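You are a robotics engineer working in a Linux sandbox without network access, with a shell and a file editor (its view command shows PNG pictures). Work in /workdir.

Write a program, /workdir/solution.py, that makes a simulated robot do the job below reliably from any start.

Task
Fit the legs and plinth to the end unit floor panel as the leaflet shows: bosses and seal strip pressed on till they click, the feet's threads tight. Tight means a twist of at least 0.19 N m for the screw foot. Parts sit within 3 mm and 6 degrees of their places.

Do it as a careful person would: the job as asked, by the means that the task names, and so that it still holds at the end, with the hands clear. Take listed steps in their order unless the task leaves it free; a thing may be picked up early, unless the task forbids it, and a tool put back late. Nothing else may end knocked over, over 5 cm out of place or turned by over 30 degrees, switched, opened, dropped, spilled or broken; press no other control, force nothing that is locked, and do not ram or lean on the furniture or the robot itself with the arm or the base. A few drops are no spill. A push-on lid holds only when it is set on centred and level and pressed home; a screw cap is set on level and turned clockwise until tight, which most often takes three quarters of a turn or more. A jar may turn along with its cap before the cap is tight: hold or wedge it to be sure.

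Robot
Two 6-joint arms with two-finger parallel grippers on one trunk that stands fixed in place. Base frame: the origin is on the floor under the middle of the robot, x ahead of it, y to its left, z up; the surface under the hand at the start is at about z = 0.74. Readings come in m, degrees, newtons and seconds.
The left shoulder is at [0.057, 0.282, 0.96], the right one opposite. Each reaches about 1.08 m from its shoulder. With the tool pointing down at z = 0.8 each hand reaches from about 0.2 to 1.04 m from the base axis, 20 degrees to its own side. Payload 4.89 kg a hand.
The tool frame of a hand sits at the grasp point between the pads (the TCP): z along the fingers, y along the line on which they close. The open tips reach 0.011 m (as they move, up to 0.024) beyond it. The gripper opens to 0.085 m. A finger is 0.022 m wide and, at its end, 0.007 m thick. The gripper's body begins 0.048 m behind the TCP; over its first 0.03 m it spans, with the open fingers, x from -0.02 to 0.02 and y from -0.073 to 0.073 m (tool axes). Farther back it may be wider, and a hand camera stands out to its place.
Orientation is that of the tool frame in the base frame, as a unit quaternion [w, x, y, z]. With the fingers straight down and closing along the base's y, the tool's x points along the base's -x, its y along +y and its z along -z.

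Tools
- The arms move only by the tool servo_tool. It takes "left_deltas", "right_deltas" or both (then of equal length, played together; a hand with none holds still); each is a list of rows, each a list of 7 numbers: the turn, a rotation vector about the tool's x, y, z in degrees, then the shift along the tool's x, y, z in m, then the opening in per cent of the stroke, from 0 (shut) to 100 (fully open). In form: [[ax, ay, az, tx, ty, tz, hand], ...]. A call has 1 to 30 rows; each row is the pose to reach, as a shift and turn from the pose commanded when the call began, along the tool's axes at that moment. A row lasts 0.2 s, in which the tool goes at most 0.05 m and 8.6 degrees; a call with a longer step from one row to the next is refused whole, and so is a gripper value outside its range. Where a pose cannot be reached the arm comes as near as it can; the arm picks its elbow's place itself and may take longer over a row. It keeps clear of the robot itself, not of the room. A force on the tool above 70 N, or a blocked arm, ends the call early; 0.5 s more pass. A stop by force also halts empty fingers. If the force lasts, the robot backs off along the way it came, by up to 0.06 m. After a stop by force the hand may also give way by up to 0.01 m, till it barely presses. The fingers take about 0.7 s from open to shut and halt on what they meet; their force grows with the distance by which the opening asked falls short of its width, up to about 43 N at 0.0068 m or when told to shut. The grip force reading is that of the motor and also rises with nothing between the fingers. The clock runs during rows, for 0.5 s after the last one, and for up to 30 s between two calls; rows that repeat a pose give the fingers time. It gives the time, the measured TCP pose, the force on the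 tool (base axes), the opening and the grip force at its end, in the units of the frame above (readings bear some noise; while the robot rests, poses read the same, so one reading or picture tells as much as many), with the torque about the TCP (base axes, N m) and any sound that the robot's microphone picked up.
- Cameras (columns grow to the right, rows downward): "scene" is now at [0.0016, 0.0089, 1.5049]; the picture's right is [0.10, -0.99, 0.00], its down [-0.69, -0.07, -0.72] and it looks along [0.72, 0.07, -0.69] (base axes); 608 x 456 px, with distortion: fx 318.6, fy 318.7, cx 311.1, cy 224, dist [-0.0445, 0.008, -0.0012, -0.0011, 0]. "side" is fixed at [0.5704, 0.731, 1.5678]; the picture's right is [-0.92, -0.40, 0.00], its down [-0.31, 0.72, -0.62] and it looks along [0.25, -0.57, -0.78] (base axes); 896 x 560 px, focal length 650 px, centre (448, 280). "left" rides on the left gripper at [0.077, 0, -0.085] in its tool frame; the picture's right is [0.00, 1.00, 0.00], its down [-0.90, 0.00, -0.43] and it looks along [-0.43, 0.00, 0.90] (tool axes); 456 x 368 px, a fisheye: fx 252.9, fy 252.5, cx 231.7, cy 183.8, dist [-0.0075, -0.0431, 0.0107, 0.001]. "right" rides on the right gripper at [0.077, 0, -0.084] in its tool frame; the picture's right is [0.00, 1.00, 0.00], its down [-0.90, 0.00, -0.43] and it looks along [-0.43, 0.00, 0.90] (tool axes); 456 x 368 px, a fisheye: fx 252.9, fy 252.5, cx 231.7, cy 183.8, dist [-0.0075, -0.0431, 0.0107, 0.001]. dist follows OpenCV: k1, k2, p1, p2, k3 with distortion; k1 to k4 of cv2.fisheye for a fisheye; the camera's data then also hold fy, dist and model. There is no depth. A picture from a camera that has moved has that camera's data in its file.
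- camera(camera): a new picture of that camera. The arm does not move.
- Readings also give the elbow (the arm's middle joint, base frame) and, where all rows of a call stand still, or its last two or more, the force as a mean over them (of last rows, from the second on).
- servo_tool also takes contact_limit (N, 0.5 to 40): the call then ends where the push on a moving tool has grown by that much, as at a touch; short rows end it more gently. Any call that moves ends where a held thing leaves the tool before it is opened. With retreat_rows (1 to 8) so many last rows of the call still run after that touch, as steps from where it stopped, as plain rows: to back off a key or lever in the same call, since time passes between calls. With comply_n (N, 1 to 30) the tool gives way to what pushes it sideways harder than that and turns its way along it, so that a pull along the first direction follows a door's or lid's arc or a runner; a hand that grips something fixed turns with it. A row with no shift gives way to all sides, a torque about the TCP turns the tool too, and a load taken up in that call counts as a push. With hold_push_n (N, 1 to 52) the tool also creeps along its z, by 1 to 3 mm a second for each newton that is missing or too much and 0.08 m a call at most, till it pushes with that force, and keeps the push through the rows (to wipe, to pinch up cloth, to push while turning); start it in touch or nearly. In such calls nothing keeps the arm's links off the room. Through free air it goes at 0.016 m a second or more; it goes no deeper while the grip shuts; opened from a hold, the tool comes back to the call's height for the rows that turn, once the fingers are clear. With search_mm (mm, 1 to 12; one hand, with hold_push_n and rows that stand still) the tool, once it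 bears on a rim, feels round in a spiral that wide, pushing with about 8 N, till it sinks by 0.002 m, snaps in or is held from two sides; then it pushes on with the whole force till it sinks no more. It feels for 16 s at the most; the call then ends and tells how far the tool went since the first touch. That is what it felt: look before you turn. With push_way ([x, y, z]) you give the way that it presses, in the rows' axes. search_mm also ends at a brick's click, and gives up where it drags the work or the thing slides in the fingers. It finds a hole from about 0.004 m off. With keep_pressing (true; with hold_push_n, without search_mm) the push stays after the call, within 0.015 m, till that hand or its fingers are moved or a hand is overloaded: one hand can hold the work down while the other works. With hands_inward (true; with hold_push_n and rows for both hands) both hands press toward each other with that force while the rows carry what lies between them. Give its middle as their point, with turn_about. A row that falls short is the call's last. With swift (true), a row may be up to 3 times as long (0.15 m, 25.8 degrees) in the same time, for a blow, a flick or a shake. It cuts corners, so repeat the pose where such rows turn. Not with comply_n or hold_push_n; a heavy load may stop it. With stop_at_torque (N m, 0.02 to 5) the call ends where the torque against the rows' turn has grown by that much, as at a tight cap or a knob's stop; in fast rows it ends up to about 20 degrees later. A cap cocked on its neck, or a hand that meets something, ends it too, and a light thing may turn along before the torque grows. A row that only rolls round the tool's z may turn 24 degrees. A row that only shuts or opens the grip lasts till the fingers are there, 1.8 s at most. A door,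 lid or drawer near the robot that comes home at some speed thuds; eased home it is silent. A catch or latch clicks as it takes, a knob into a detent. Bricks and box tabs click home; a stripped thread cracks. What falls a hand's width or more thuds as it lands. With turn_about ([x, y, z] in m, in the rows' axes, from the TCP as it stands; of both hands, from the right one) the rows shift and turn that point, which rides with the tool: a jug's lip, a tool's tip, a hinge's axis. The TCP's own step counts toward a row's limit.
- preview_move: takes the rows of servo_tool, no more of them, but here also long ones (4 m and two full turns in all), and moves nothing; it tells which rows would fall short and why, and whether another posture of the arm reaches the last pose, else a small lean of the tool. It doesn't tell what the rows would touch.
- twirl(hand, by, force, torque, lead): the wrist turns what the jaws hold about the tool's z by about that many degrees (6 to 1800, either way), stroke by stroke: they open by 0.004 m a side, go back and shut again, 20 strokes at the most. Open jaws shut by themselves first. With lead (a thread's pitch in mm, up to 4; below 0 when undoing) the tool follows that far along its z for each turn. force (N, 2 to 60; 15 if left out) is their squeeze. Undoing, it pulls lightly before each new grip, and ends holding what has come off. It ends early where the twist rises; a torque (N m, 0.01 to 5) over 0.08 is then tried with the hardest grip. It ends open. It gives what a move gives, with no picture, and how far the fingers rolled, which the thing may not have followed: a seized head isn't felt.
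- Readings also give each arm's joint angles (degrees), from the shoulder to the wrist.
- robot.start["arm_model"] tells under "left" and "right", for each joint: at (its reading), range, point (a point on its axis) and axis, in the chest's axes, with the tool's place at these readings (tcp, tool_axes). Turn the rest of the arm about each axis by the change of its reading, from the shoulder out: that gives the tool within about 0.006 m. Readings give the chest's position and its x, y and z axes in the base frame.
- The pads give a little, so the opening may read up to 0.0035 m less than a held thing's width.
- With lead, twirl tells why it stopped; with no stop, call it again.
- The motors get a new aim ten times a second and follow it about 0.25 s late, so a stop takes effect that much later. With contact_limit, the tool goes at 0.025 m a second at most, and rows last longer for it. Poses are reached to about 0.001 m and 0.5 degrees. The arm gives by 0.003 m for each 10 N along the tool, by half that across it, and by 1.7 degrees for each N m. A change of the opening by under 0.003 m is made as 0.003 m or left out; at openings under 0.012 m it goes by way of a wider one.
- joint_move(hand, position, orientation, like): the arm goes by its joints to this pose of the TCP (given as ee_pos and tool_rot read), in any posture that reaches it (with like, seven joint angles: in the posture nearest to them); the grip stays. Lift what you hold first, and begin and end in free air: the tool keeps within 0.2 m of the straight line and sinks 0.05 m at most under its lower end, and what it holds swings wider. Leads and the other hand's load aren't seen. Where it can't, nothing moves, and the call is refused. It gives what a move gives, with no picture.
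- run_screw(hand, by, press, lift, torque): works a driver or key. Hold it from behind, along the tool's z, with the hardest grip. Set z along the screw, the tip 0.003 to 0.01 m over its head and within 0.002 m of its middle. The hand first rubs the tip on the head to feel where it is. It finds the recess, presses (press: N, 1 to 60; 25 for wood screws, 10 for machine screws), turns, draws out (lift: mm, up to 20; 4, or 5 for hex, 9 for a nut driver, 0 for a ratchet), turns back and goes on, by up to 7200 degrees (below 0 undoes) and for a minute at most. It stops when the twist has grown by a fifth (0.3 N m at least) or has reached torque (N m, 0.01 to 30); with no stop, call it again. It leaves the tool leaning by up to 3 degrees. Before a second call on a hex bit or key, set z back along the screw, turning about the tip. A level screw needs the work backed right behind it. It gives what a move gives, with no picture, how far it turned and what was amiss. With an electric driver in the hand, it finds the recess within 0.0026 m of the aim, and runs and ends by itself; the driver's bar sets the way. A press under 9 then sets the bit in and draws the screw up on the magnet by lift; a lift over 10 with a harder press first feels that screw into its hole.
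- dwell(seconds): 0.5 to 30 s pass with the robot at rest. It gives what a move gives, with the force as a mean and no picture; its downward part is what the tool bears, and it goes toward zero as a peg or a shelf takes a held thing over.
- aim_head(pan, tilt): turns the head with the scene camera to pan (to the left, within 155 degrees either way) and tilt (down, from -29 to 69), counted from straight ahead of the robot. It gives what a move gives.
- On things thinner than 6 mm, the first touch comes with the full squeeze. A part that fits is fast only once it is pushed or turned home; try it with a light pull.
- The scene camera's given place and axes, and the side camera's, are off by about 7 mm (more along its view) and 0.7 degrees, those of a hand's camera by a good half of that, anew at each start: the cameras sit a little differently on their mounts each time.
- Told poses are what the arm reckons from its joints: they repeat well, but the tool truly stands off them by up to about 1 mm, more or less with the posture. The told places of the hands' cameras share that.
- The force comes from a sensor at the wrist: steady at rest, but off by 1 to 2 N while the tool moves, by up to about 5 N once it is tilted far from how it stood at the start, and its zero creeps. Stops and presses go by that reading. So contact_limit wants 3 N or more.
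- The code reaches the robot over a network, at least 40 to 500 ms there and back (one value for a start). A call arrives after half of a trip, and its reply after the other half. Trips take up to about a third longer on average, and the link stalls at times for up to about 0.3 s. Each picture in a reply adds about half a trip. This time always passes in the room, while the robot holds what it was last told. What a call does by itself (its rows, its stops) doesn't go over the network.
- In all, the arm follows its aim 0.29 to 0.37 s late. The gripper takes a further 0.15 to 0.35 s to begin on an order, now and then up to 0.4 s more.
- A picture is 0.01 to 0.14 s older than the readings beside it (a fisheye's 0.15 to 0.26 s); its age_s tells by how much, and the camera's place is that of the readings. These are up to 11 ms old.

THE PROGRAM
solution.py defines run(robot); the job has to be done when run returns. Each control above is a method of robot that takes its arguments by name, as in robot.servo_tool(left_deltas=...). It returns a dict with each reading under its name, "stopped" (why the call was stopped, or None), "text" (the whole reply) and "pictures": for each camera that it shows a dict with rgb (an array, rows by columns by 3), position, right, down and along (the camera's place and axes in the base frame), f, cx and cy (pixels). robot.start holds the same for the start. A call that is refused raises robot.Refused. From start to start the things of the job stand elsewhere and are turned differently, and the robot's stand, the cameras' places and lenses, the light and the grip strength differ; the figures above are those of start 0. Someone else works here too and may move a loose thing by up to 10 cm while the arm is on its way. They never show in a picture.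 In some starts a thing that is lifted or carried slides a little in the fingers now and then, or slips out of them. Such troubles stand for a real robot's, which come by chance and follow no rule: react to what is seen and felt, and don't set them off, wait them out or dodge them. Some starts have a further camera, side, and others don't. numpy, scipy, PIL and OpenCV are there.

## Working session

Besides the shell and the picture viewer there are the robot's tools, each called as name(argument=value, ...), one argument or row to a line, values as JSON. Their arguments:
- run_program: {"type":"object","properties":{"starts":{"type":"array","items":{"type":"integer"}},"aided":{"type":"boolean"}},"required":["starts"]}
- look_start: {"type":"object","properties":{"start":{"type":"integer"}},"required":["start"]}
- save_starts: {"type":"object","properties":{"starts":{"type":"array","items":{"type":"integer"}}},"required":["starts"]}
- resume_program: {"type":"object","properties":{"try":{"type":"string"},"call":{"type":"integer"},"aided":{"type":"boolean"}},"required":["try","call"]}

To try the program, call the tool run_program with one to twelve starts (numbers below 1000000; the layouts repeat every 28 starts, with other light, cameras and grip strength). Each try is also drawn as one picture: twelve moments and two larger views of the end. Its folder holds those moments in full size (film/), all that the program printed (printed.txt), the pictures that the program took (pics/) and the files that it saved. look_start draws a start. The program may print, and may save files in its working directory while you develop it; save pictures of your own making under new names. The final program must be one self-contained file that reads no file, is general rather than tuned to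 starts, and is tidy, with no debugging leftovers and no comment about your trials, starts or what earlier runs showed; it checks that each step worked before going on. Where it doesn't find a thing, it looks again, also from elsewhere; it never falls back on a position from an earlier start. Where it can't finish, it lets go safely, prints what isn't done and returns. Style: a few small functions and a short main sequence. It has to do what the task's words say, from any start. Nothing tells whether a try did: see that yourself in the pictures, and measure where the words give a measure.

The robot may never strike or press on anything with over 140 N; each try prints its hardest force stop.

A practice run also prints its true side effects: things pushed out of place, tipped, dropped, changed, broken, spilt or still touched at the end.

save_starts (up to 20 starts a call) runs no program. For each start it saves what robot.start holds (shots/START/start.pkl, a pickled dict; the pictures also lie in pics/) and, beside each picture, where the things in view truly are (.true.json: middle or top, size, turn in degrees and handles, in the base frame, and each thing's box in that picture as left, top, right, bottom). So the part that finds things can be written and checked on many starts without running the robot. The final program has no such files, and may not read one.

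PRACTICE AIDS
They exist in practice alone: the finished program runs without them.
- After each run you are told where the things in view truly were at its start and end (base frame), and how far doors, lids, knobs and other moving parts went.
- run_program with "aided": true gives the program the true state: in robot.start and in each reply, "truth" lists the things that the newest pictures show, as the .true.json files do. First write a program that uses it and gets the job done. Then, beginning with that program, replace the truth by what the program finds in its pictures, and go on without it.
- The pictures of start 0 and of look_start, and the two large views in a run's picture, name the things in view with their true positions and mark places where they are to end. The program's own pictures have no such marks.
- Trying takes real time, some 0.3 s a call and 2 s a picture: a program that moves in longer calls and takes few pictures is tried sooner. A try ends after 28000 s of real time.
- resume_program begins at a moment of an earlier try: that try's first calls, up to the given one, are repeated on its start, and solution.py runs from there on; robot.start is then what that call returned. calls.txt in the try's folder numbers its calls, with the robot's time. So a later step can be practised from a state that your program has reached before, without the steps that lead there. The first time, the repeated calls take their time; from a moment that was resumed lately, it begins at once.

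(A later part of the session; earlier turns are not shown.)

View /workdir/v/b.png

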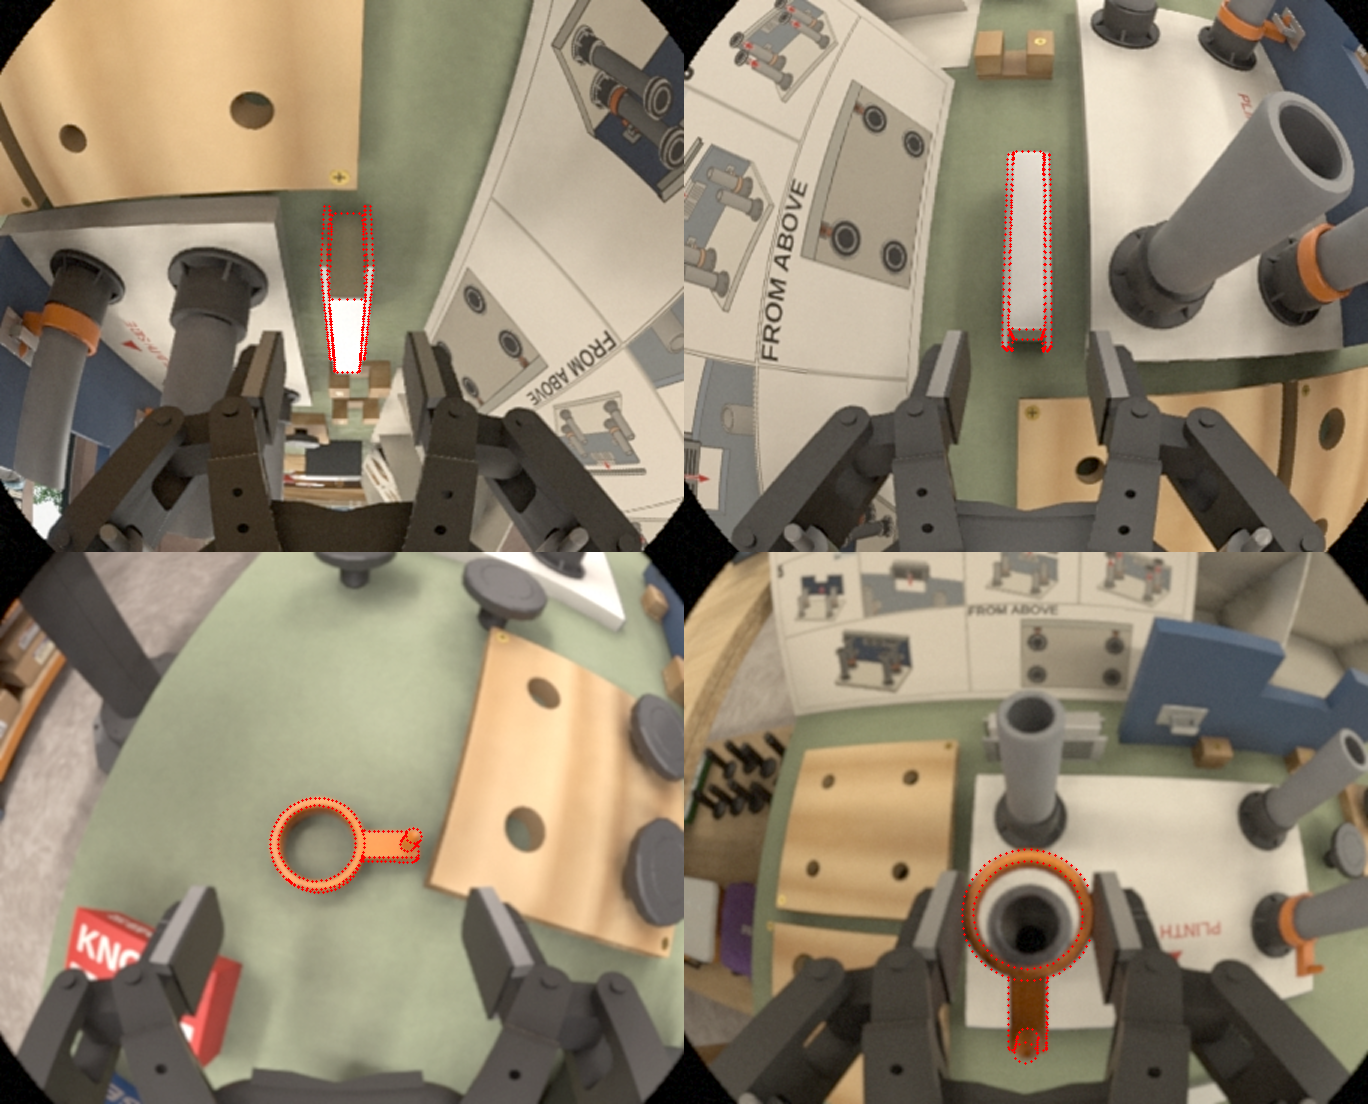

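View /workdir/v/a.png

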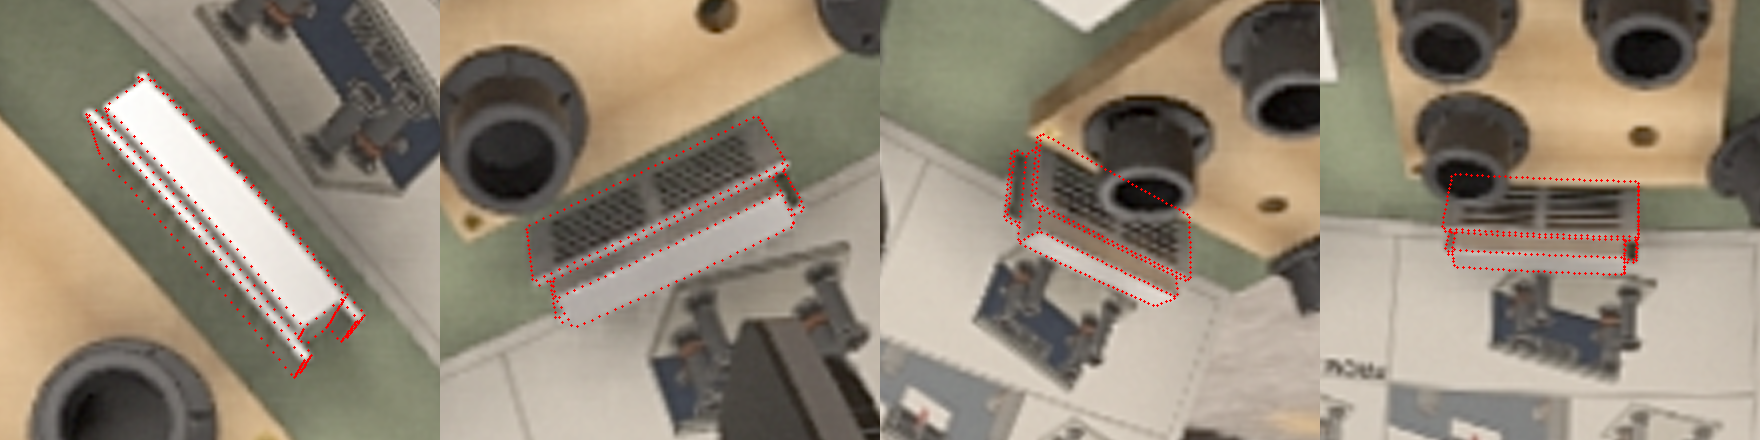

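```bash
cd /workdir; ls; wc -l src/*; cat build.sh; cat src/a_geometry.py src/b_hand.py src/c_parts.py
```

```text
build.sh
dev.py
dev_head.py
e27.py
ex1.py
ex10.py
ex11.py
ex12.py
ex2.py
ex3.py
ex4.py
ex5.py
ex6.py
ex7.py
ex8.py
ex9.py
f1.txt
f2.txt
kv.py
m1.py
m2.py
m3.py
m4.py
m5.pkl
m5.py
main1.py
main2.py
mock.py
mont.py
off.py
pics
plotall.py
runs
shots
show.sh
solution.py
src
src_v1
src_v2
src_v3
src_v4
start0
t_b.py
t_board.py
t_c.py
t_d.py
t_f.py
t_feet.py
t_foot.py
t_g.py
t_m.py
t_plan.py
t_route.py
t_slide.py
t_strip.py
t_strip2.py
t_survey.py
t_tri.py
t_turn.py
t_v.py
t_x.py
t_y.py
t_z.py
truths.py
undef.py
v
  146 src/a_geometry.py
   30 src/b_hand.py
   74 src/c_parts.py
  144 src/d_view.py
  186 src/d_w_search.py
   22 src/e_room.py
  216 src/f_arm.py
  136 src/g_cell.py
  142 src/h_plan.py
  105 src/i_skills.py
  166 src/j_steps.py
  139 src/k_feet.py
   71 src/l_main.py
 1577 total
#!/bin/bash
# build.sh [extra.py [state.pkl]] : development build
cd /workdir; cat src/[a-z]_*.py dev_head.py $1 > solution.py
if [ -n "$2" ]; then echo "STATE = '$(base64 -w0 $2)'" >> solution.py; fi
python3 -c "import ast;ast.parse(open('solution.py').read())"
import itertools
from collections import namedtuple

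import cv2
import numpy as np
from scipy import ndimage
from scipy.spatial import cKDTree
from scipy.spatial.transform import Rotation

# ---------------------------------------------------------------- poses (4 x 4 matrices, m and degrees)

X, Y, Z = np.eye(3)
inv = np.linalg.inv


def unit(v):
    return v / (np.linalg.norm(v, axis=-1, keepdims=True) + 1e-12)


def shift(x=0.0, y=0.0, z=0.0):
    T = np.eye(4)
    T[:3, 3] = x, y, z
    return T


def turn(axis, degrees):
    T = np.eye(4)
    T[:3, :3] = Rotation.from_rotvec(unit(np.asarray(axis, float)) * np.radians(degrees)).as_matrix()
    return T


def nudge(v):
    """The pose of a shift v[:3] and a rotation vector v[3:] in degrees."""
    T = shift(*v[:3])
    T[:3, :3] = Rotation.from_rotvec(np.radians(v[3:6])).as_matrix()
    return T


def as_vector(T):
    return np.r_[T[:3, 3], np.degrees(Rotation.from_matrix(T[:3, :3]).as_rotvec())]


def apply(T, points):
    return np.asarray(points, float) @ T[:3, :3].T + T[:3, 3]


def heading(v):
    return np.degrees(np.arctan2(v[1], v[0]))


def tilt(T):
    return np.degrees(np.arccos(np.clip(T[2, 2], -1, 1)))


def wrap(degrees):
    return (degrees + 180) % 360 - 180


# ---------------------------------------------------------------- solids: boxes and upright cylinders

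Solid = namedtuple("Solid", "pose half round")


def box(x0, x1, y0, y1, z0, z1):
    lo, hi = np.array([x0, y0, z0]), np.array([x1, y1, z1])
    return Solid(shift(*(lo + hi) / 2), np.abs(hi - lo) / 2, False)


def rod(radius, z0, z1, x=0.0, y=0.0):
    return Solid(shift(x, y, (z0 + z1) / 2), np.array([radius, radius, abs(z1 - z0) / 2]), True)


def placed(T, solids):
    return [s._replace(pose=T @ s.pose) for s in solids]


def distance(solids, points):
    """Signed distance from each point to the nearest solid."""
    best = np.full(len(points), 1.0)
    for s in solids:
        p = (points - s.pose[:3, 3]) @ s.pose[:3, :3]
        if s.round:
            d = np.c_[np.hypot(p[:, 0], p[:, 1]) - s.half[0], np.abs(p[:, 2]) - s.half[2]]
        else:
            d = np.abs(p) - s.half
        best = np.minimum(best, np.linalg.norm(np.maximum(d, 0), axis=1) + np.minimum(d.max(1), 0))
    return best


def hidden(solids, eye, points, grow=0.0):
    """Whether a solid stands between the eye and each point."""
    out = np.zeros(len(points), bool)
    for s in solids:
        o = (eye - s.pose[:3, 3]) @ s.pose[:3, :3]
        d = (points - eye) @ s.pose[:3, :3] + 1e-12
        half = s.half + grow
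        a, b = (-half - o) / d, (half - o) / d
        near, far = np.minimum(a, b).max(1), np.maximum(a, b).min(1)
        if s.round:
            dd, od = (d[:, :2] ** 2).sum(1), d[:, :2] @ o[:2]
            root = np.sqrt(np.maximum(od ** 2 - dd * (o[:2] @ o[:2] - half[0] ** 2), 0))
            near, far = np.maximum(near, (-od - root) / dd), np.minimum(far, (-od + root) / dd)
        out |= np.maximum(near, 0) < np.minimum(far, 1)
    return out


def lattice(solids, step):
    """Points that fill the solids, their surfaces included."""
    points = []
    for s in solids:
        axes = [np.linspace(-h, h, int(2 * h / step) + 2) for h in s.half]
        p = np.stack(np.meshgrid(*axes), -1).reshape(-1, 3)
        if s.round:
            p[:, :2] *= (np.abs(p[:, :2]).max(1) / (np.hypot(p[:, 0], p[:, 1]) + 1e-12))[:, None]
        points.append(apply(s.pose, p))
    return np.vstack(points)


def outline(solids, eye, step):
    """Points on the edges, rims and silhouettes of the solids, and the direction of the edge at each."""
    points, along = [], []

    def line(s, a, b):
        n = max(2, int(np.linalg.norm(b - a) / step))
        points.append(apply(s.pose, a + np.outer((np.arange(n) + 0.5) / n, b - a)))
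        along.append(np.tile(s.pose[:3, :3] @ unit(b - a), (n, 1)))

    for s in solids:
        if s.round:
            a = np.linspace(0, 2 * np.pi, max(12, int(2 * np.pi * s.half[0] / step)), endpoint=False)
            for z in {-s.half[2], s.half[2]}:
                points.append(apply(s.pose, np.c_[s.half[0] * np.cos(a), s.half[0] * np.sin(a), z + 0 * a]))
                along.append(np.c_[-np.sin(a), np.cos(a), 0 * a] @ s.pose[:3, :3].T)
            o = (eye - s.pose[:3, 3]) @ s.pose[:3, :3]
            if s.half[2] > 0.002 and np.hypot(o[0], o[1]) > 1.05 * s.half[0]:
                for sign in (-1, 1):
                    a = np.arctan2(o[1], o[0]) + sign * np.arccos(s.half[0] / np.hypot(o[0], o[1]))
                    p = s.half[0] * np.array([np.cos(a), np.sin(a), 0])
                    line(s, p - s.half[2] * Z, p + s.half[2] * Z)
        else:
            for i, u, v in itertools.product(range(3), (-1, 1), (-1, 1)):
                if s.half[i] > 0.002:
                    line(s, np.roll([-1, u, v], i) * s.half, np.roll([1, u, v], i) * s.half)
    return np.vstack(points), np.vstack(along)


# ---------------------------------------------------------------- the hand's shape

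STROKE = 0.085
DOWN = turn(Y, 180)
CAMERA = shift(0.077, 0, -0.085) @ turn(Y, -25.5) @ turn(Z, 90)


def tip_reach(opening):
    """How far the fingertips reach beyond the TCP."""
    return np.sqrt(0.0575 ** 2 - (opening / 2 - 0.0057) ** 2) - 0.033


def hand_solids(opening):
    w, tip = opening / 2, tip_reach(opening)
    spread = np.degrees(np.arcsin((w - 0.0057) / 0.0575))
    solids = [box(-0.031, 0.031, -0.04, 0.04, -0.09, -0.065), rod(0.039, -0.2, -0.09),
              box(-0.06, -0.03, -0.02, 0.02, -0.12, -0.08)]
    for s in (-1, 1):
        solids += [box(-0.011, 0.011, s * w, s * (w + 0.0075), tip - 0.038, tip),
                   box(-0.008, 0.008, s * w, s * (w + 0.014), tip - 0.038, tip - 0.012),
                   box(-0.0175, 0.0175, s * (w + 0.002), s * (w + 0.032), -0.06, tip - 0.037),
                   box(-0.0175, 0.0175, s * 0.02, s * (0.06 + w / 3), -0.09, -0.055)]
        solids += placed(shift(0, s * 0.013, -0.083) @ turn(X, -s * spread), [box(-0.0195, 0.0195, -0.006, 0.006, 0, 0.062)])
    return solids


CAMERA_SOLIDS = placed(CAMERA, [box(-0.014, 0.014, -0.014, 0.014, -0.028, 0.001)]) + [
    box(0.035, 0.075, -0.005, 0.005, -0.125, -0.1)]


# ---------------------------------------------------------------- the parts

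TABLE = 0.74
THICKNESS = 0.018
LEGS = [(x, y) for x in (0.0335, -0.0615) for y in (0.105, -0.105)]

# Colours as (log red/green, log blue/green, darkest, brightest), relative to the table's green.
GREEN, WOOD = (0, 0, -1.6, 0.8), (0.27, -0.12, -1.6, 0.8)
ORANGE, BLUE = (0.62, -0.55, -1.6, 0.8), (-0.3, 0.7, -2.6, 0.3)


def grey(darkest, brightest):
    return 0.085, 0.2, darkest, brightest


class Shape:
    """A kind of part. marks are further edges on it; rests are the tilts (axis, degrees) at which it can lie,
    the usual ones first; period is the turn about its z after which it looks the same (0: any turn);
    bore is the radius of a hole right through it."""

    def __init__(self, name, solids, colour, marks=(), rests=((Y, 0),), usual=1, period=360, step=0.003, bore=-1):
        self.name, self.solids, self.colour, self.marks = name, solids, colour, list(marks)
        self.drawn = solids + self.marks
        self.rests, self.usual, self.period, self.step = rests, usual, period, step
        self.points = lattice(solids, 0.008)
        self.middle = self.points.mean(0)
        cloud = np.random.default_rng(0).uniform(self.points.min(0) - 0.016, self.points.max(0) + 0.016, (20000, 3))
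        depth = np.maximum(distance(solids, cloud), bore - np.hypot(cloud[:, 0], cloud[:, 1]))
        self.inside, self.around = cloud[depth < -0.001][:90], cloud[(depth > 0.007) & (depth < 0.016)][:110]


def both(make):
    return [solid for s in (1, -1) for solid in make(s)]


PANEL = Shape("floor panel", [box(-0.0995, 0.0995, -0.15, 0.15, -THICKNESS, 0)], grey(0.1, 1.2),
              [rod(0.007, 0, 0, x, y) for x, y in LEGS], step=0.004)
BOSS = Shape("leg boss", [rod(0.029, 0, 0.003), rod(0.0207, 0.003, 0.0315), rod(0.0065, -0.011, 0)], grey(-3.5, -0.4),
             [rod(0.0147, 0.0315, 0.0315)], [(Y, 0), (Y, 26), (Y, 106), (Y, 180)], usual=2, period=0)
TUBE = Shape("leg tube", [rod(0.0163, 0.026, 0.13), rod(0.0142, 0, 0.026)], grey(-3.5, 0.35),
             [rod(0.011, 0.13, 0.13)], [(Y, 0), (Y, 90)], period=0)
FOOT = Shape("screw foot", [rod(0.0277, 0.0325, 0.0415), rod(0.01, 0, 0.0325)], grey(-3.5, 0.1),
             rests=[(Y, 0), (Y, 61.5), (Y, 180)], period=0)
RING = Shape("peg ring", [rod(0.0207, 0, 0.0125), box(0.02, 0.0448, -0.006, 0.006, 0, 0.011),
                          rod(0.0032, 0.011, 0.027, 0.0401)], ORANGE,
             [rod(0.017, 0.0125, 0.0125)], [(Y, 0), (Y, 164), (X, 90), (X, -90)], step=0.002, bore=0.017)
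BOARD = Shape("plinth board", [box(-0.008, 0.008, -0.15, 0.15, 0, 0.09)] + both(lambda s: [
    box(-0.008, 0.008, s * 0.0452, s * 0.15, 0.09, 0.14), box(-0.0237, -0.008, s * 0.094, s * 0.116, 0.046, 0.054)]), BLUE,
    both(lambda s: [box(-0.009, -0.008, s * 0.085, s * 0.125, 0.0375, 0.0625)]), step=0.004)
GRILLE = Shape("vent grille", [box(-0.0076, 0.0076, -0.0442, 0.0442, 0, 0.05)] + both(lambda s: [
    box(s * 0.0085, s * 0.0111, -0.0507, 0.0507, 0, 0.039)]), grey(-1.6, 0.7), rests=[(Y, 0), (Y, 90)], period=180)
STRIP = Shape("seal strip", [box(-0.0106, 0.0106, -0.15, 0.15, 0, 0.0135)], grey(-0.7, 1.2), period=180, step=0.005)
KIT = {PANEL: 1, BOARD: 1, STRIP: 1, GRILLE: 1, RING: 2, TUBE: 4, BOSS: 4, FOOT: 4}


class Part:
    """One of the kit's parts and where it is."""

    def __init__(self, shape, pose):
        self.shape, self.pose, self.fitted = shape, pose, False

    @property
    def solids(self):
        return placed(self.pose, self.shape.solids)

    @property
    def middle(self):
        return apply(self.pose, self.shape.middle)


def solids_of(parts):
    return [solid for part in parts for solid in part.solids]
```

```bash
cd /workdir; cat src/d_view.py src/d_w_search.py
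```

```text
# ---------------------------------------------------------------- pictures and fitting shapes to them

class View:
    """A picture, where it was taken, and what stood in its way."""

    def __init__(self, picture, mount, blockers=()):
        self.lens, self.mount, self.blockers = picture, mount, list(blockers)
        self.told = shift(*picture["position"])
        axes = np.column_stack([picture["right"], picture["down"], picture["along"]])
        self.told[:3, :3] = Rotation.from_matrix(axes).as_matrix()
        self.rgb = cv2.GaussianBlur(np.asarray(picture["rgb"], np.float32), (0, 0), 0.7)
        log = np.log(self.rgb + 4)
        tone = np.dstack([log[..., 0] - log[..., 1], log[..., 2] - log[..., 1], log[..., 1]])
        green = np.array([-0.06, -0.24, 4.95])
        for width in (0.12, 0.06, 0.04):
            table = (np.hypot(tone[..., 0] - green[0], (tone[..., 1] - green[1]) / 1.5) < width) & (tone[..., 2] > 3.8)
            if table.sum() > 1500:
                green = np.median(tone[table], axis=0)
        self.tone = tone - green
        self.open_pixels = None

    @property
    def pose(self):
        return self.told @ self.mount

    def pixels(self, local):
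        """Columns and rows of points given in the camera's own frame."""
        lens, k = self.lens, self.lens.get("dist", np.zeros(5))
        x, y, z = local.T
        if lens.get("model") == "fisheye":
            r = np.hypot(x, y) + 1e-12
            t = np.minimum(np.arctan2(r, z), 1.3)
            scale = t * (1 + t * t * (k[0] + t * t * (k[1] + t * t * (k[2] + t * t * k[3])))) / r
            u, v = x * scale, y * scale
        else:
            x, y = np.clip([x, y] / np.maximum(z, 1e-3), -1.6, 1.6)
            r2 = x * x + y * y
            scale = 1 + r2 * (k[0] + r2 * (k[1] + r2 * k[4]))
            u = x * scale + 2 * k[2] * x * y + k[3] * (r2 + 2 * x * x)
            v = y * scale + 2 * k[3] * x * y + k[2] * (r2 + 2 * y * y)
        return np.c_[lens["f"] * u + lens["cx"], lens.get("fy", lens["f"]) * v + lens["cy"]]

    def project(self, points):
        return self.pixels(apply(inv(self.pose), points))

    def inside(self, uv, border=4):
        rows, columns = self.rgb.shape[:2]
        ok = ((uv > border) & (uv < np.array([columns, rows]) - 1 - border)).all(1)
        if self.lens.get("model") == "fisheye":
            ok &= np.hypot(uv[:, 0] - self.lens["cx"], uv[:, 1] - self.lens["cy"]) < 0.95 * self.lens["f"]
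        return ok

    def pixel_index(self, points):
        """Each point's index in the flattened picture; -1 if it is outside or behind the hand."""
        rows, columns = self.rgb.shape[:2]
        if self.open_pixels is None:
            blocked = np.zeros((rows, columns), np.uint8)
            for solid in self.blockers:
                corners = apply(inv(self.pose), lattice([solid], 0.01))
                cv2.fillConvexPoly(blocked, cv2.convexHull(self.pixels(corners).round().astype(np.int32)), 1)
            self.open_pixels = cv2.dilate(blocked, np.ones((7, 7), np.uint8)).ravel() == 0
        uv = self.project(points)
        index = np.where(self.inside(uv), uv[:, 1].round() * columns + uv[:, 0].round(), -1).astype(np.int32)
        return np.where(self.open_pixels[index], index, -1)

    def sample(self, image, uv):
        uv = uv.astype(np.float32)
        return cv2.remap(image, uv[..., 0], uv[..., 1], cv2.INTER_CUBIC, borderMode=cv2.BORDER_REPLICATE)

    def contour(self, shape, pose, others=()):
        """The visible edge points of a shape (in its own frame), their pixels and their normals in the picture."""
        eye = self.pose[:3, 3]
        local_eye = apply(inv(pose), eye)
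        points, along = outline(shape.drawn, local_eye, shape.step)
        keep = ~hidden(shape.solids, local_eye, points, -0.0002)
        world = apply(pose, points[keep])
        uv = self.project(world)
        tangent = unit(self.project(world + 1e-4 * along[keep] @ pose[:3, :3].T) - uv)
        ok = self.inside(uv) & ~hidden(self.blockers + list(others), eye, world, 0.0005)
        return points[keep][ok], uv[ok], tangent[ok] @ np.array([[0, 1], [-1, 0]])

    def edges(self, uv, normals, reach):
        """How far along each normal the best edge lies (pixels), and how clear it is (0 to 1)."""
        s = np.arange(-reach - 1, reach + 1.01, 0.5)
        across = uv[:, None] + s[None, :, None] * normals[:, None]
        side = normals[:, None, ::-1] * np.array([1, -1])
        line = sum(self.sample(self.rgb, across + k * side) for k in (-1, 0, 1)) / 3
        slope = np.linalg.norm(line[:, 2:] - line[:, :-2], axis=2)
        left, mid, right = slope[:, :-2], slope[:, 1:-1], slope[:, 2:]
        s, rows = s[2:-2], np.arange(len(uv))
        clear = mid / (mid + 2 + 0.06 * line[:, 2:-2].mean(2)) * ((mid >= left) & (mid > right))
        best = np.argmax(clear * np.exp(-0.5 * (s / reach) ** 2), axis=1)
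        a, b, c = left[rows, best], mid[rows, best], right[rows, best]
        return s[best] + np.clip(0.25 * (a - c) / (a - 2 * b + c - 1e-6), -0.25, 0.25), clear[rows, best]


def adjust(shape, views, model, spread, reaches, others=()):
    """Least squares on edges. model(x, view) gives the shape's pose as that view's camera would have to be shown it;
    spread is how far each x may be from zero. Returns x and the share of the outline that lies on clear edges."""
    spread = np.asarray(spread, float)
    x, support = np.zeros(len(spread)), 0.0
    for reach in reaches:
        rows, errors, weights = [], [], []
        for view in views:
            points, uv, normals = view.contour(shape, model(x, view), others)
            if len(points) < 6:
                continue
            error, clear = view.edges(uv, normals, reach)
            moved = [view.project(apply(model(x + d, view), points)) - uv for d in np.diag(spread * 1e-3)]
            rows.append(np.column_stack([(m * normals).sum(1) * 1e3 for m in moved]))
            errors.append(error)
            weights.append(clear)
        if not rows:
            return x, 0.0
        J, error, clear = np.vstack(rows), np.concatenate(errors), np.concatenate(weights)
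        step = np.zeros(len(x))
        for width in (reach, 0.5 * reach, 0.3 * reach, 0.3 * reach):
            w = clear ** 2 / (1 + ((error - J @ step) / width) ** 2) ** 2
            step = np.linalg.solve(J.T @ (w[:, None] * J) + np.eye(len(x)), J.T @ (w * error) - x / spread)
        x = x + step * spread
        support = np.mean(np.minimum(clear / 0.5, 1) * np.exp(-0.5 * ((error - J @ step) / 0.8) ** 2))
    return x, support


def fit(shape, pose, views, spread, frame=None, reaches=(6, 4, 3, 2, 2), others=()):
    """Refines a pose; spread bounds its shifts and turns along the axes of frame (the base's, at the pose's origin)."""
    frame = shift(*pose[:3, 3]) if frame is None else frame
    rest = inv(frame) @ pose
    x, support = adjust(shape, views, lambda x, view: frame @ nudge(x) @ rest, spread, reaches, others)
    return frame @ nudge(x) @ rest, support


def calibrate(views, panel):
    """Finds how one hand's camera really sits on its mount, from its views of the panel."""
    mount = views[0].mount

    def model(x, view):
        return view.pose @ inv(view.told @ mount @ nudge(x[:6])) @ panel @ nudge(x[6:])

    spread = [0.003] * 3 + [0.4] * 3 + [0.005, 0.005, 0.0003, 0.02, 0.02, 2]
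    x, support = adjust(PANEL, views, model, spread, (10, 8, 6, 4, 3, 2, 2))
    return mount @ nudge(x[:6]), panel @ nudge(x[6:]), support


# ---------------------------------------------------------------- finding parts

VOXEL = 0.005


def likeness(tone, colour):
    """How well colours (from View.tone) match a colour, 0 to 1."""
    red, blue, darkest, brightest = colour
    width = {ORANGE: 0.17, BLUE: 0.2}.get(colour, 0.055) + 0.03 * np.clip(-tone[..., 2], 0, 3)
    off = np.hypot(tone[..., 0] - red, tone[..., 1] - blue) / width
    beyond = np.maximum(np.maximum(darkest - tone[..., 2], tone[..., 2] - brightest), 0) / 0.15
    return np.exp(-0.5 * (np.maximum(off - 1, 0) ** 2 + beyond ** 2))


class Volume:
    """The space over a patch of the table, with the colour that each view sees through each voxel."""

    def __init__(self, views, low, high):
        self.origin = np.array([*low, TABLE + VOXEL / 2])
        axes = [np.arange(a, b, VOXEL) for a, b in zip(self.origin, [*high, TABLE + 0.155])]
        grid = np.stack(np.meshgrid(*axes, indexing="ij"), -1)
        self.size, self.points, self.views = grid.shape[:3], grid.reshape(-1, 3), views
        self.index = [view.pixel_index(self.points) for view in views]
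        self.seen = sum((i >= 0).astype(np.float32) for i in self.index)
        self.vacant = np.ones(len(self.points), bool)

    def remove(self, part, margin=0.004):
        corners = apply(part.pose, part.shape.points)
        near = ((self.points > corners.min(0) - margin) & (self.points < corners.max(0) + margin)).all(1)
        self.vacant[near] &= distance(part.solids, self.points[near]) > margin

    def filled(self, colour):
        """For each voxel, how well the views agree that it has the colour."""
        total = sum(np.append(likeness(view.tone, colour).ravel(), 0)[i] for view, i in zip(self.views, self.index))
        return (self.vacant * (total / np.maximum(self.seen, 1.5)) ** 3).reshape(self.size).astype(np.float32)

    def clutter(self):
        """The points, outside the known parts, through which no view sees the table or a low rack."""
        taken, high = self.vacant & (self.seen >= 3), self.points[:, 2] > TABLE + THICKNESS + VOXEL
        for view, index in zip(self.views, self.index):
            table, rack, white = (np.append(likeness(view.tone, c).ravel() > 0.7, False)[index] for c in (GREEN, WOOD, PANEL.colour))
            taken &= ~table & ~(high & (rack | white))
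        return cKDTree(self.points[taken & (self.points[:, 2] < TABLE + 0.08)])


def resting_poses(shape, usual):
    """The poses in which a part can lie over the origin, on the table or on something as thick as the panel."""
    poses = []
    for axis, angle in shape.rests[:shape.usual if usual else None]:
        lying = turn(axis, angle) @ shift(*-shape.middle)
        lying = shift(z=TABLE - apply(lying, shape.points)[:, 2].min()) @ lying
        period = shape.period if angle % 180 == 0 else 360
        floors = [0] if usual or shape in (PANEL, BOARD) else [0, THICKNESS]
        if shape is BOSS and angle == 0:
            floors = [THICKNESS - 0.011]
        if shape is BOARD:
            floors = [0.006]
        turns = np.arange(0, period or 1, 5 if np.ptp(shape.points) > 0.2 else 15)
        poses += [shift(z=floor) @ turn(Z, way) @ lying for floor in floors for way in turns]
    return poses


def guesses(shape, volume, usual, count):
    """The likeliest poses by colour alone: the part's inside has its colour, and the space around it has not."""
    filled = volume.filled(shape.colour)
    pad = int(np.ptp(shape.points, axis=0).max() / VOXEL) + 4
    padded = np.pad(filled, ((pad, pad), (pad, pad), (0, 0)))
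    poses, scores = resting_poses(shape, usual), []
    for pose in poses:
        means = []
        for points in (shape.inside, shape.around):
            cells = np.round((apply(pose, points) - volume.origin[2] * Z) / VOXEL).astype(int)
            cells = cells[(cells[:, 2] >= 0) & (cells[:, 2] < filled.shape[2])] + [pad, pad, 0]
            means.append(sum(padded[i:i + filled.shape[0], j:j + filled.shape[1], k] for i, j, k in cells) / len(cells))
        scores.append(means[0] - 0.8 * means[1])
    scores = np.array(scores)
    best = scores.max(0)
    peaks = np.argwhere((best == ndimage.maximum_filter(best, 5)) & (best > 0.08))
    found = []
    for i, j in sorted(peaks, key=lambda p: -best[tuple(p)])[:count]:
        nearby = scores[:, max(i - 2, 0):i + 3, max(j - 2, 0):j + 3]
        chosen = []
        for k in np.argsort(-nearby.max((1, 2))):
            alike = [c for c in chosen if abs(tilt(poses[c]) - tilt(poses[k])) < 1]
            if len(alike) < 2 and all(differ(shape, poses[k], poses[c]) for c in alike):
                chosen.append(k)
                offset = np.add(np.unravel_index(nearby[k].argmax(), nearby[k].shape), [max(i - 2, 0), max(j - 2, 0)])
                found.append(shift(*(volume.origin[:2] + VOXEL * offset)) @ poses[k])
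    return found


def differ(shape, a, b):
    axes = [2] if shape.period == 0 else [0, 2]
    return abs(a[2, 3] - b[2, 3]) > 0.01 or min(a[:3, i] @ b[:3, i] for i in axes) < 0.93


def colour_support(shape, pose, views, others=()):
    """The share of the part's picture that has the part's colour."""
    points, shares = apply(pose, shape.inside), []
    for view in views:
        index = view.pixel_index(points[~hidden(others, view.pose[:3, 3], points)])
        shares.append(likeness(view.tone.reshape(-1, 3)[index[index >= 0]], shape.colour))
    shares = np.concatenate(shares)
    return shares.mean() if len(shares) > 5 else 0.0


def silhouette(shape, pose, eye, others):
    """Points on a part's silhouette as seen from the eye, and the way out of it at each."""
    solids = placed(pose, shape.solids)
    points, along = outline(solids, eye, 2 * shape.step)
    out = unit(np.cross(points - eye, along))
    a, b = (hidden(solids, eye, 2 * (points + side * out) - eye) for side in (0.0005, -0.0005))
    keep = (a != b) & ~hidden(others, eye, points)
    return points[keep], out[keep] * np.where(a[keep], -1, 1)[:, None]


def align(shape, pose, views, others=()):
    """Slides and turns a resting part till its silhouette bounds its colour best."""
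    maps = [np.append(cv2.blur(likeness(view.tone, shape.colour), (3, 3)).ravel(), np.nan) for view in views]
    size = np.ptp(shape.points)
    for step in (0.01, 0.006, 0.003, 0.0015)[0 if size > 0.2 else 2:]:
        middle = shift(*apply(pose, shape.middle))
        tries = np.array([middle @ shift(x * step, y * step) @ turn(Z, np.degrees(2 * a * step / size)) @ inv(middle)
                          for x, y, a in itertools.product((0, -2, -1, 1, 2), repeat=3)])
        score = np.zeros(len(tries))
        for view, image in zip(views, maps):
            points, out = silhouette(shape, pose, view.pose[:3, 3], others)
            pairs = np.vstack([points - 0.7 * step * out, points + 0.7 * step * out])
            moved = pairs @ tries[:, :3, :3].transpose(0, 2, 1) + tries[:, None, :3, 3]
            seen = image[view.pixel_index(moved.reshape(-1, 3))].reshape(len(tries), 2, len(points))
            score += np.nansum(seen[:, 0] - seen[:, 1], axis=1)
        pose = tries[score.argmax()] @ pose
    return pose


def settle(shape, pose, views, others=(), reaches=(6, 4, 3, 2, 2)):
    """Fits a resting part to the views; returns its pose and a score from 0 to 1."""
    spread = [0.004, 0.004, 0.0003, 0.05, 0.05, 8]
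    pose, support = fit(shape, pose, views, spread, shift(*apply(pose, shape.middle)), reaches, others)
    return pose, support * colour_support(shape, pose, views, others)


def best_views(views, pose, shape, count):
    points = apply(pose, shape.points[::5])
    worth = [np.mean(v.pixel_index(points) >= 0) / np.linalg.norm(v.pose[:3, 3] - points.mean(0)) for v in views]
    return [views[i] for i in np.argsort(worth)[::-1][:count] if worth[i] > 0]


def overlap(a, b):
    return any(distance(p.solids, apply(q.pose, q.shape.points)).min() < -0.004 for p, q in ((a, b), (b, a)))


def facing(shape, pose, views):
    """Of a pose and its half turn, the one whose marks are where the pictures show edges."""
    marks = Shape(shape.name, shape.solids, shape.colour, step=0.002)
    marks.drawn = shape.marks

    def evidence(T):
        contours = [(view, *view.contour(marks, T)[1:]) for view in views]
        return sum((view.edges(uv, normals, 2)[1] - 0.25).sum() for view, uv, normals in contours if len(uv))

    return max((pose, pose @ turn(Z, 180)), key=evidence)


def discover(volume, wanted, known, usual, least):
    """The wanted parts ({shape: count}) that the volume's views show, besides the known ones."""
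    pool, found, others = [], [], solids_of(known)
    for part in known:
        volume.remove(part)
    for shape, count in wanted.items():
        for guess in guesses(shape, volume, usual, count + 4) if count else ():
            views = best_views(volume.views, guess, shape, 4)
            if views and colour_support(shape, guess, views, others) > 0.3:
                pose, score = settle(shape, align(shape, guess, views, others) if shape.period else guess, views, others)
                pool.append((score, Part(shape, pose), views))
    for score, part, views in sorted(pool, key=lambda entry: -entry[0]):
        lacking = wanted[part.shape] > sum(p.shape is part.shape for p in found)
        if score > least and lacking and not any(overlap(part, p) for p in known + found):
            if part.shape in (PANEL, BOARD):
                pose = align(part.shape, facing(part.shape, part.pose, views), views, others)
                part.pose, score = settle(part.shape, pose, views, others)
            part.score = score
            found.append(part)
    return found
```

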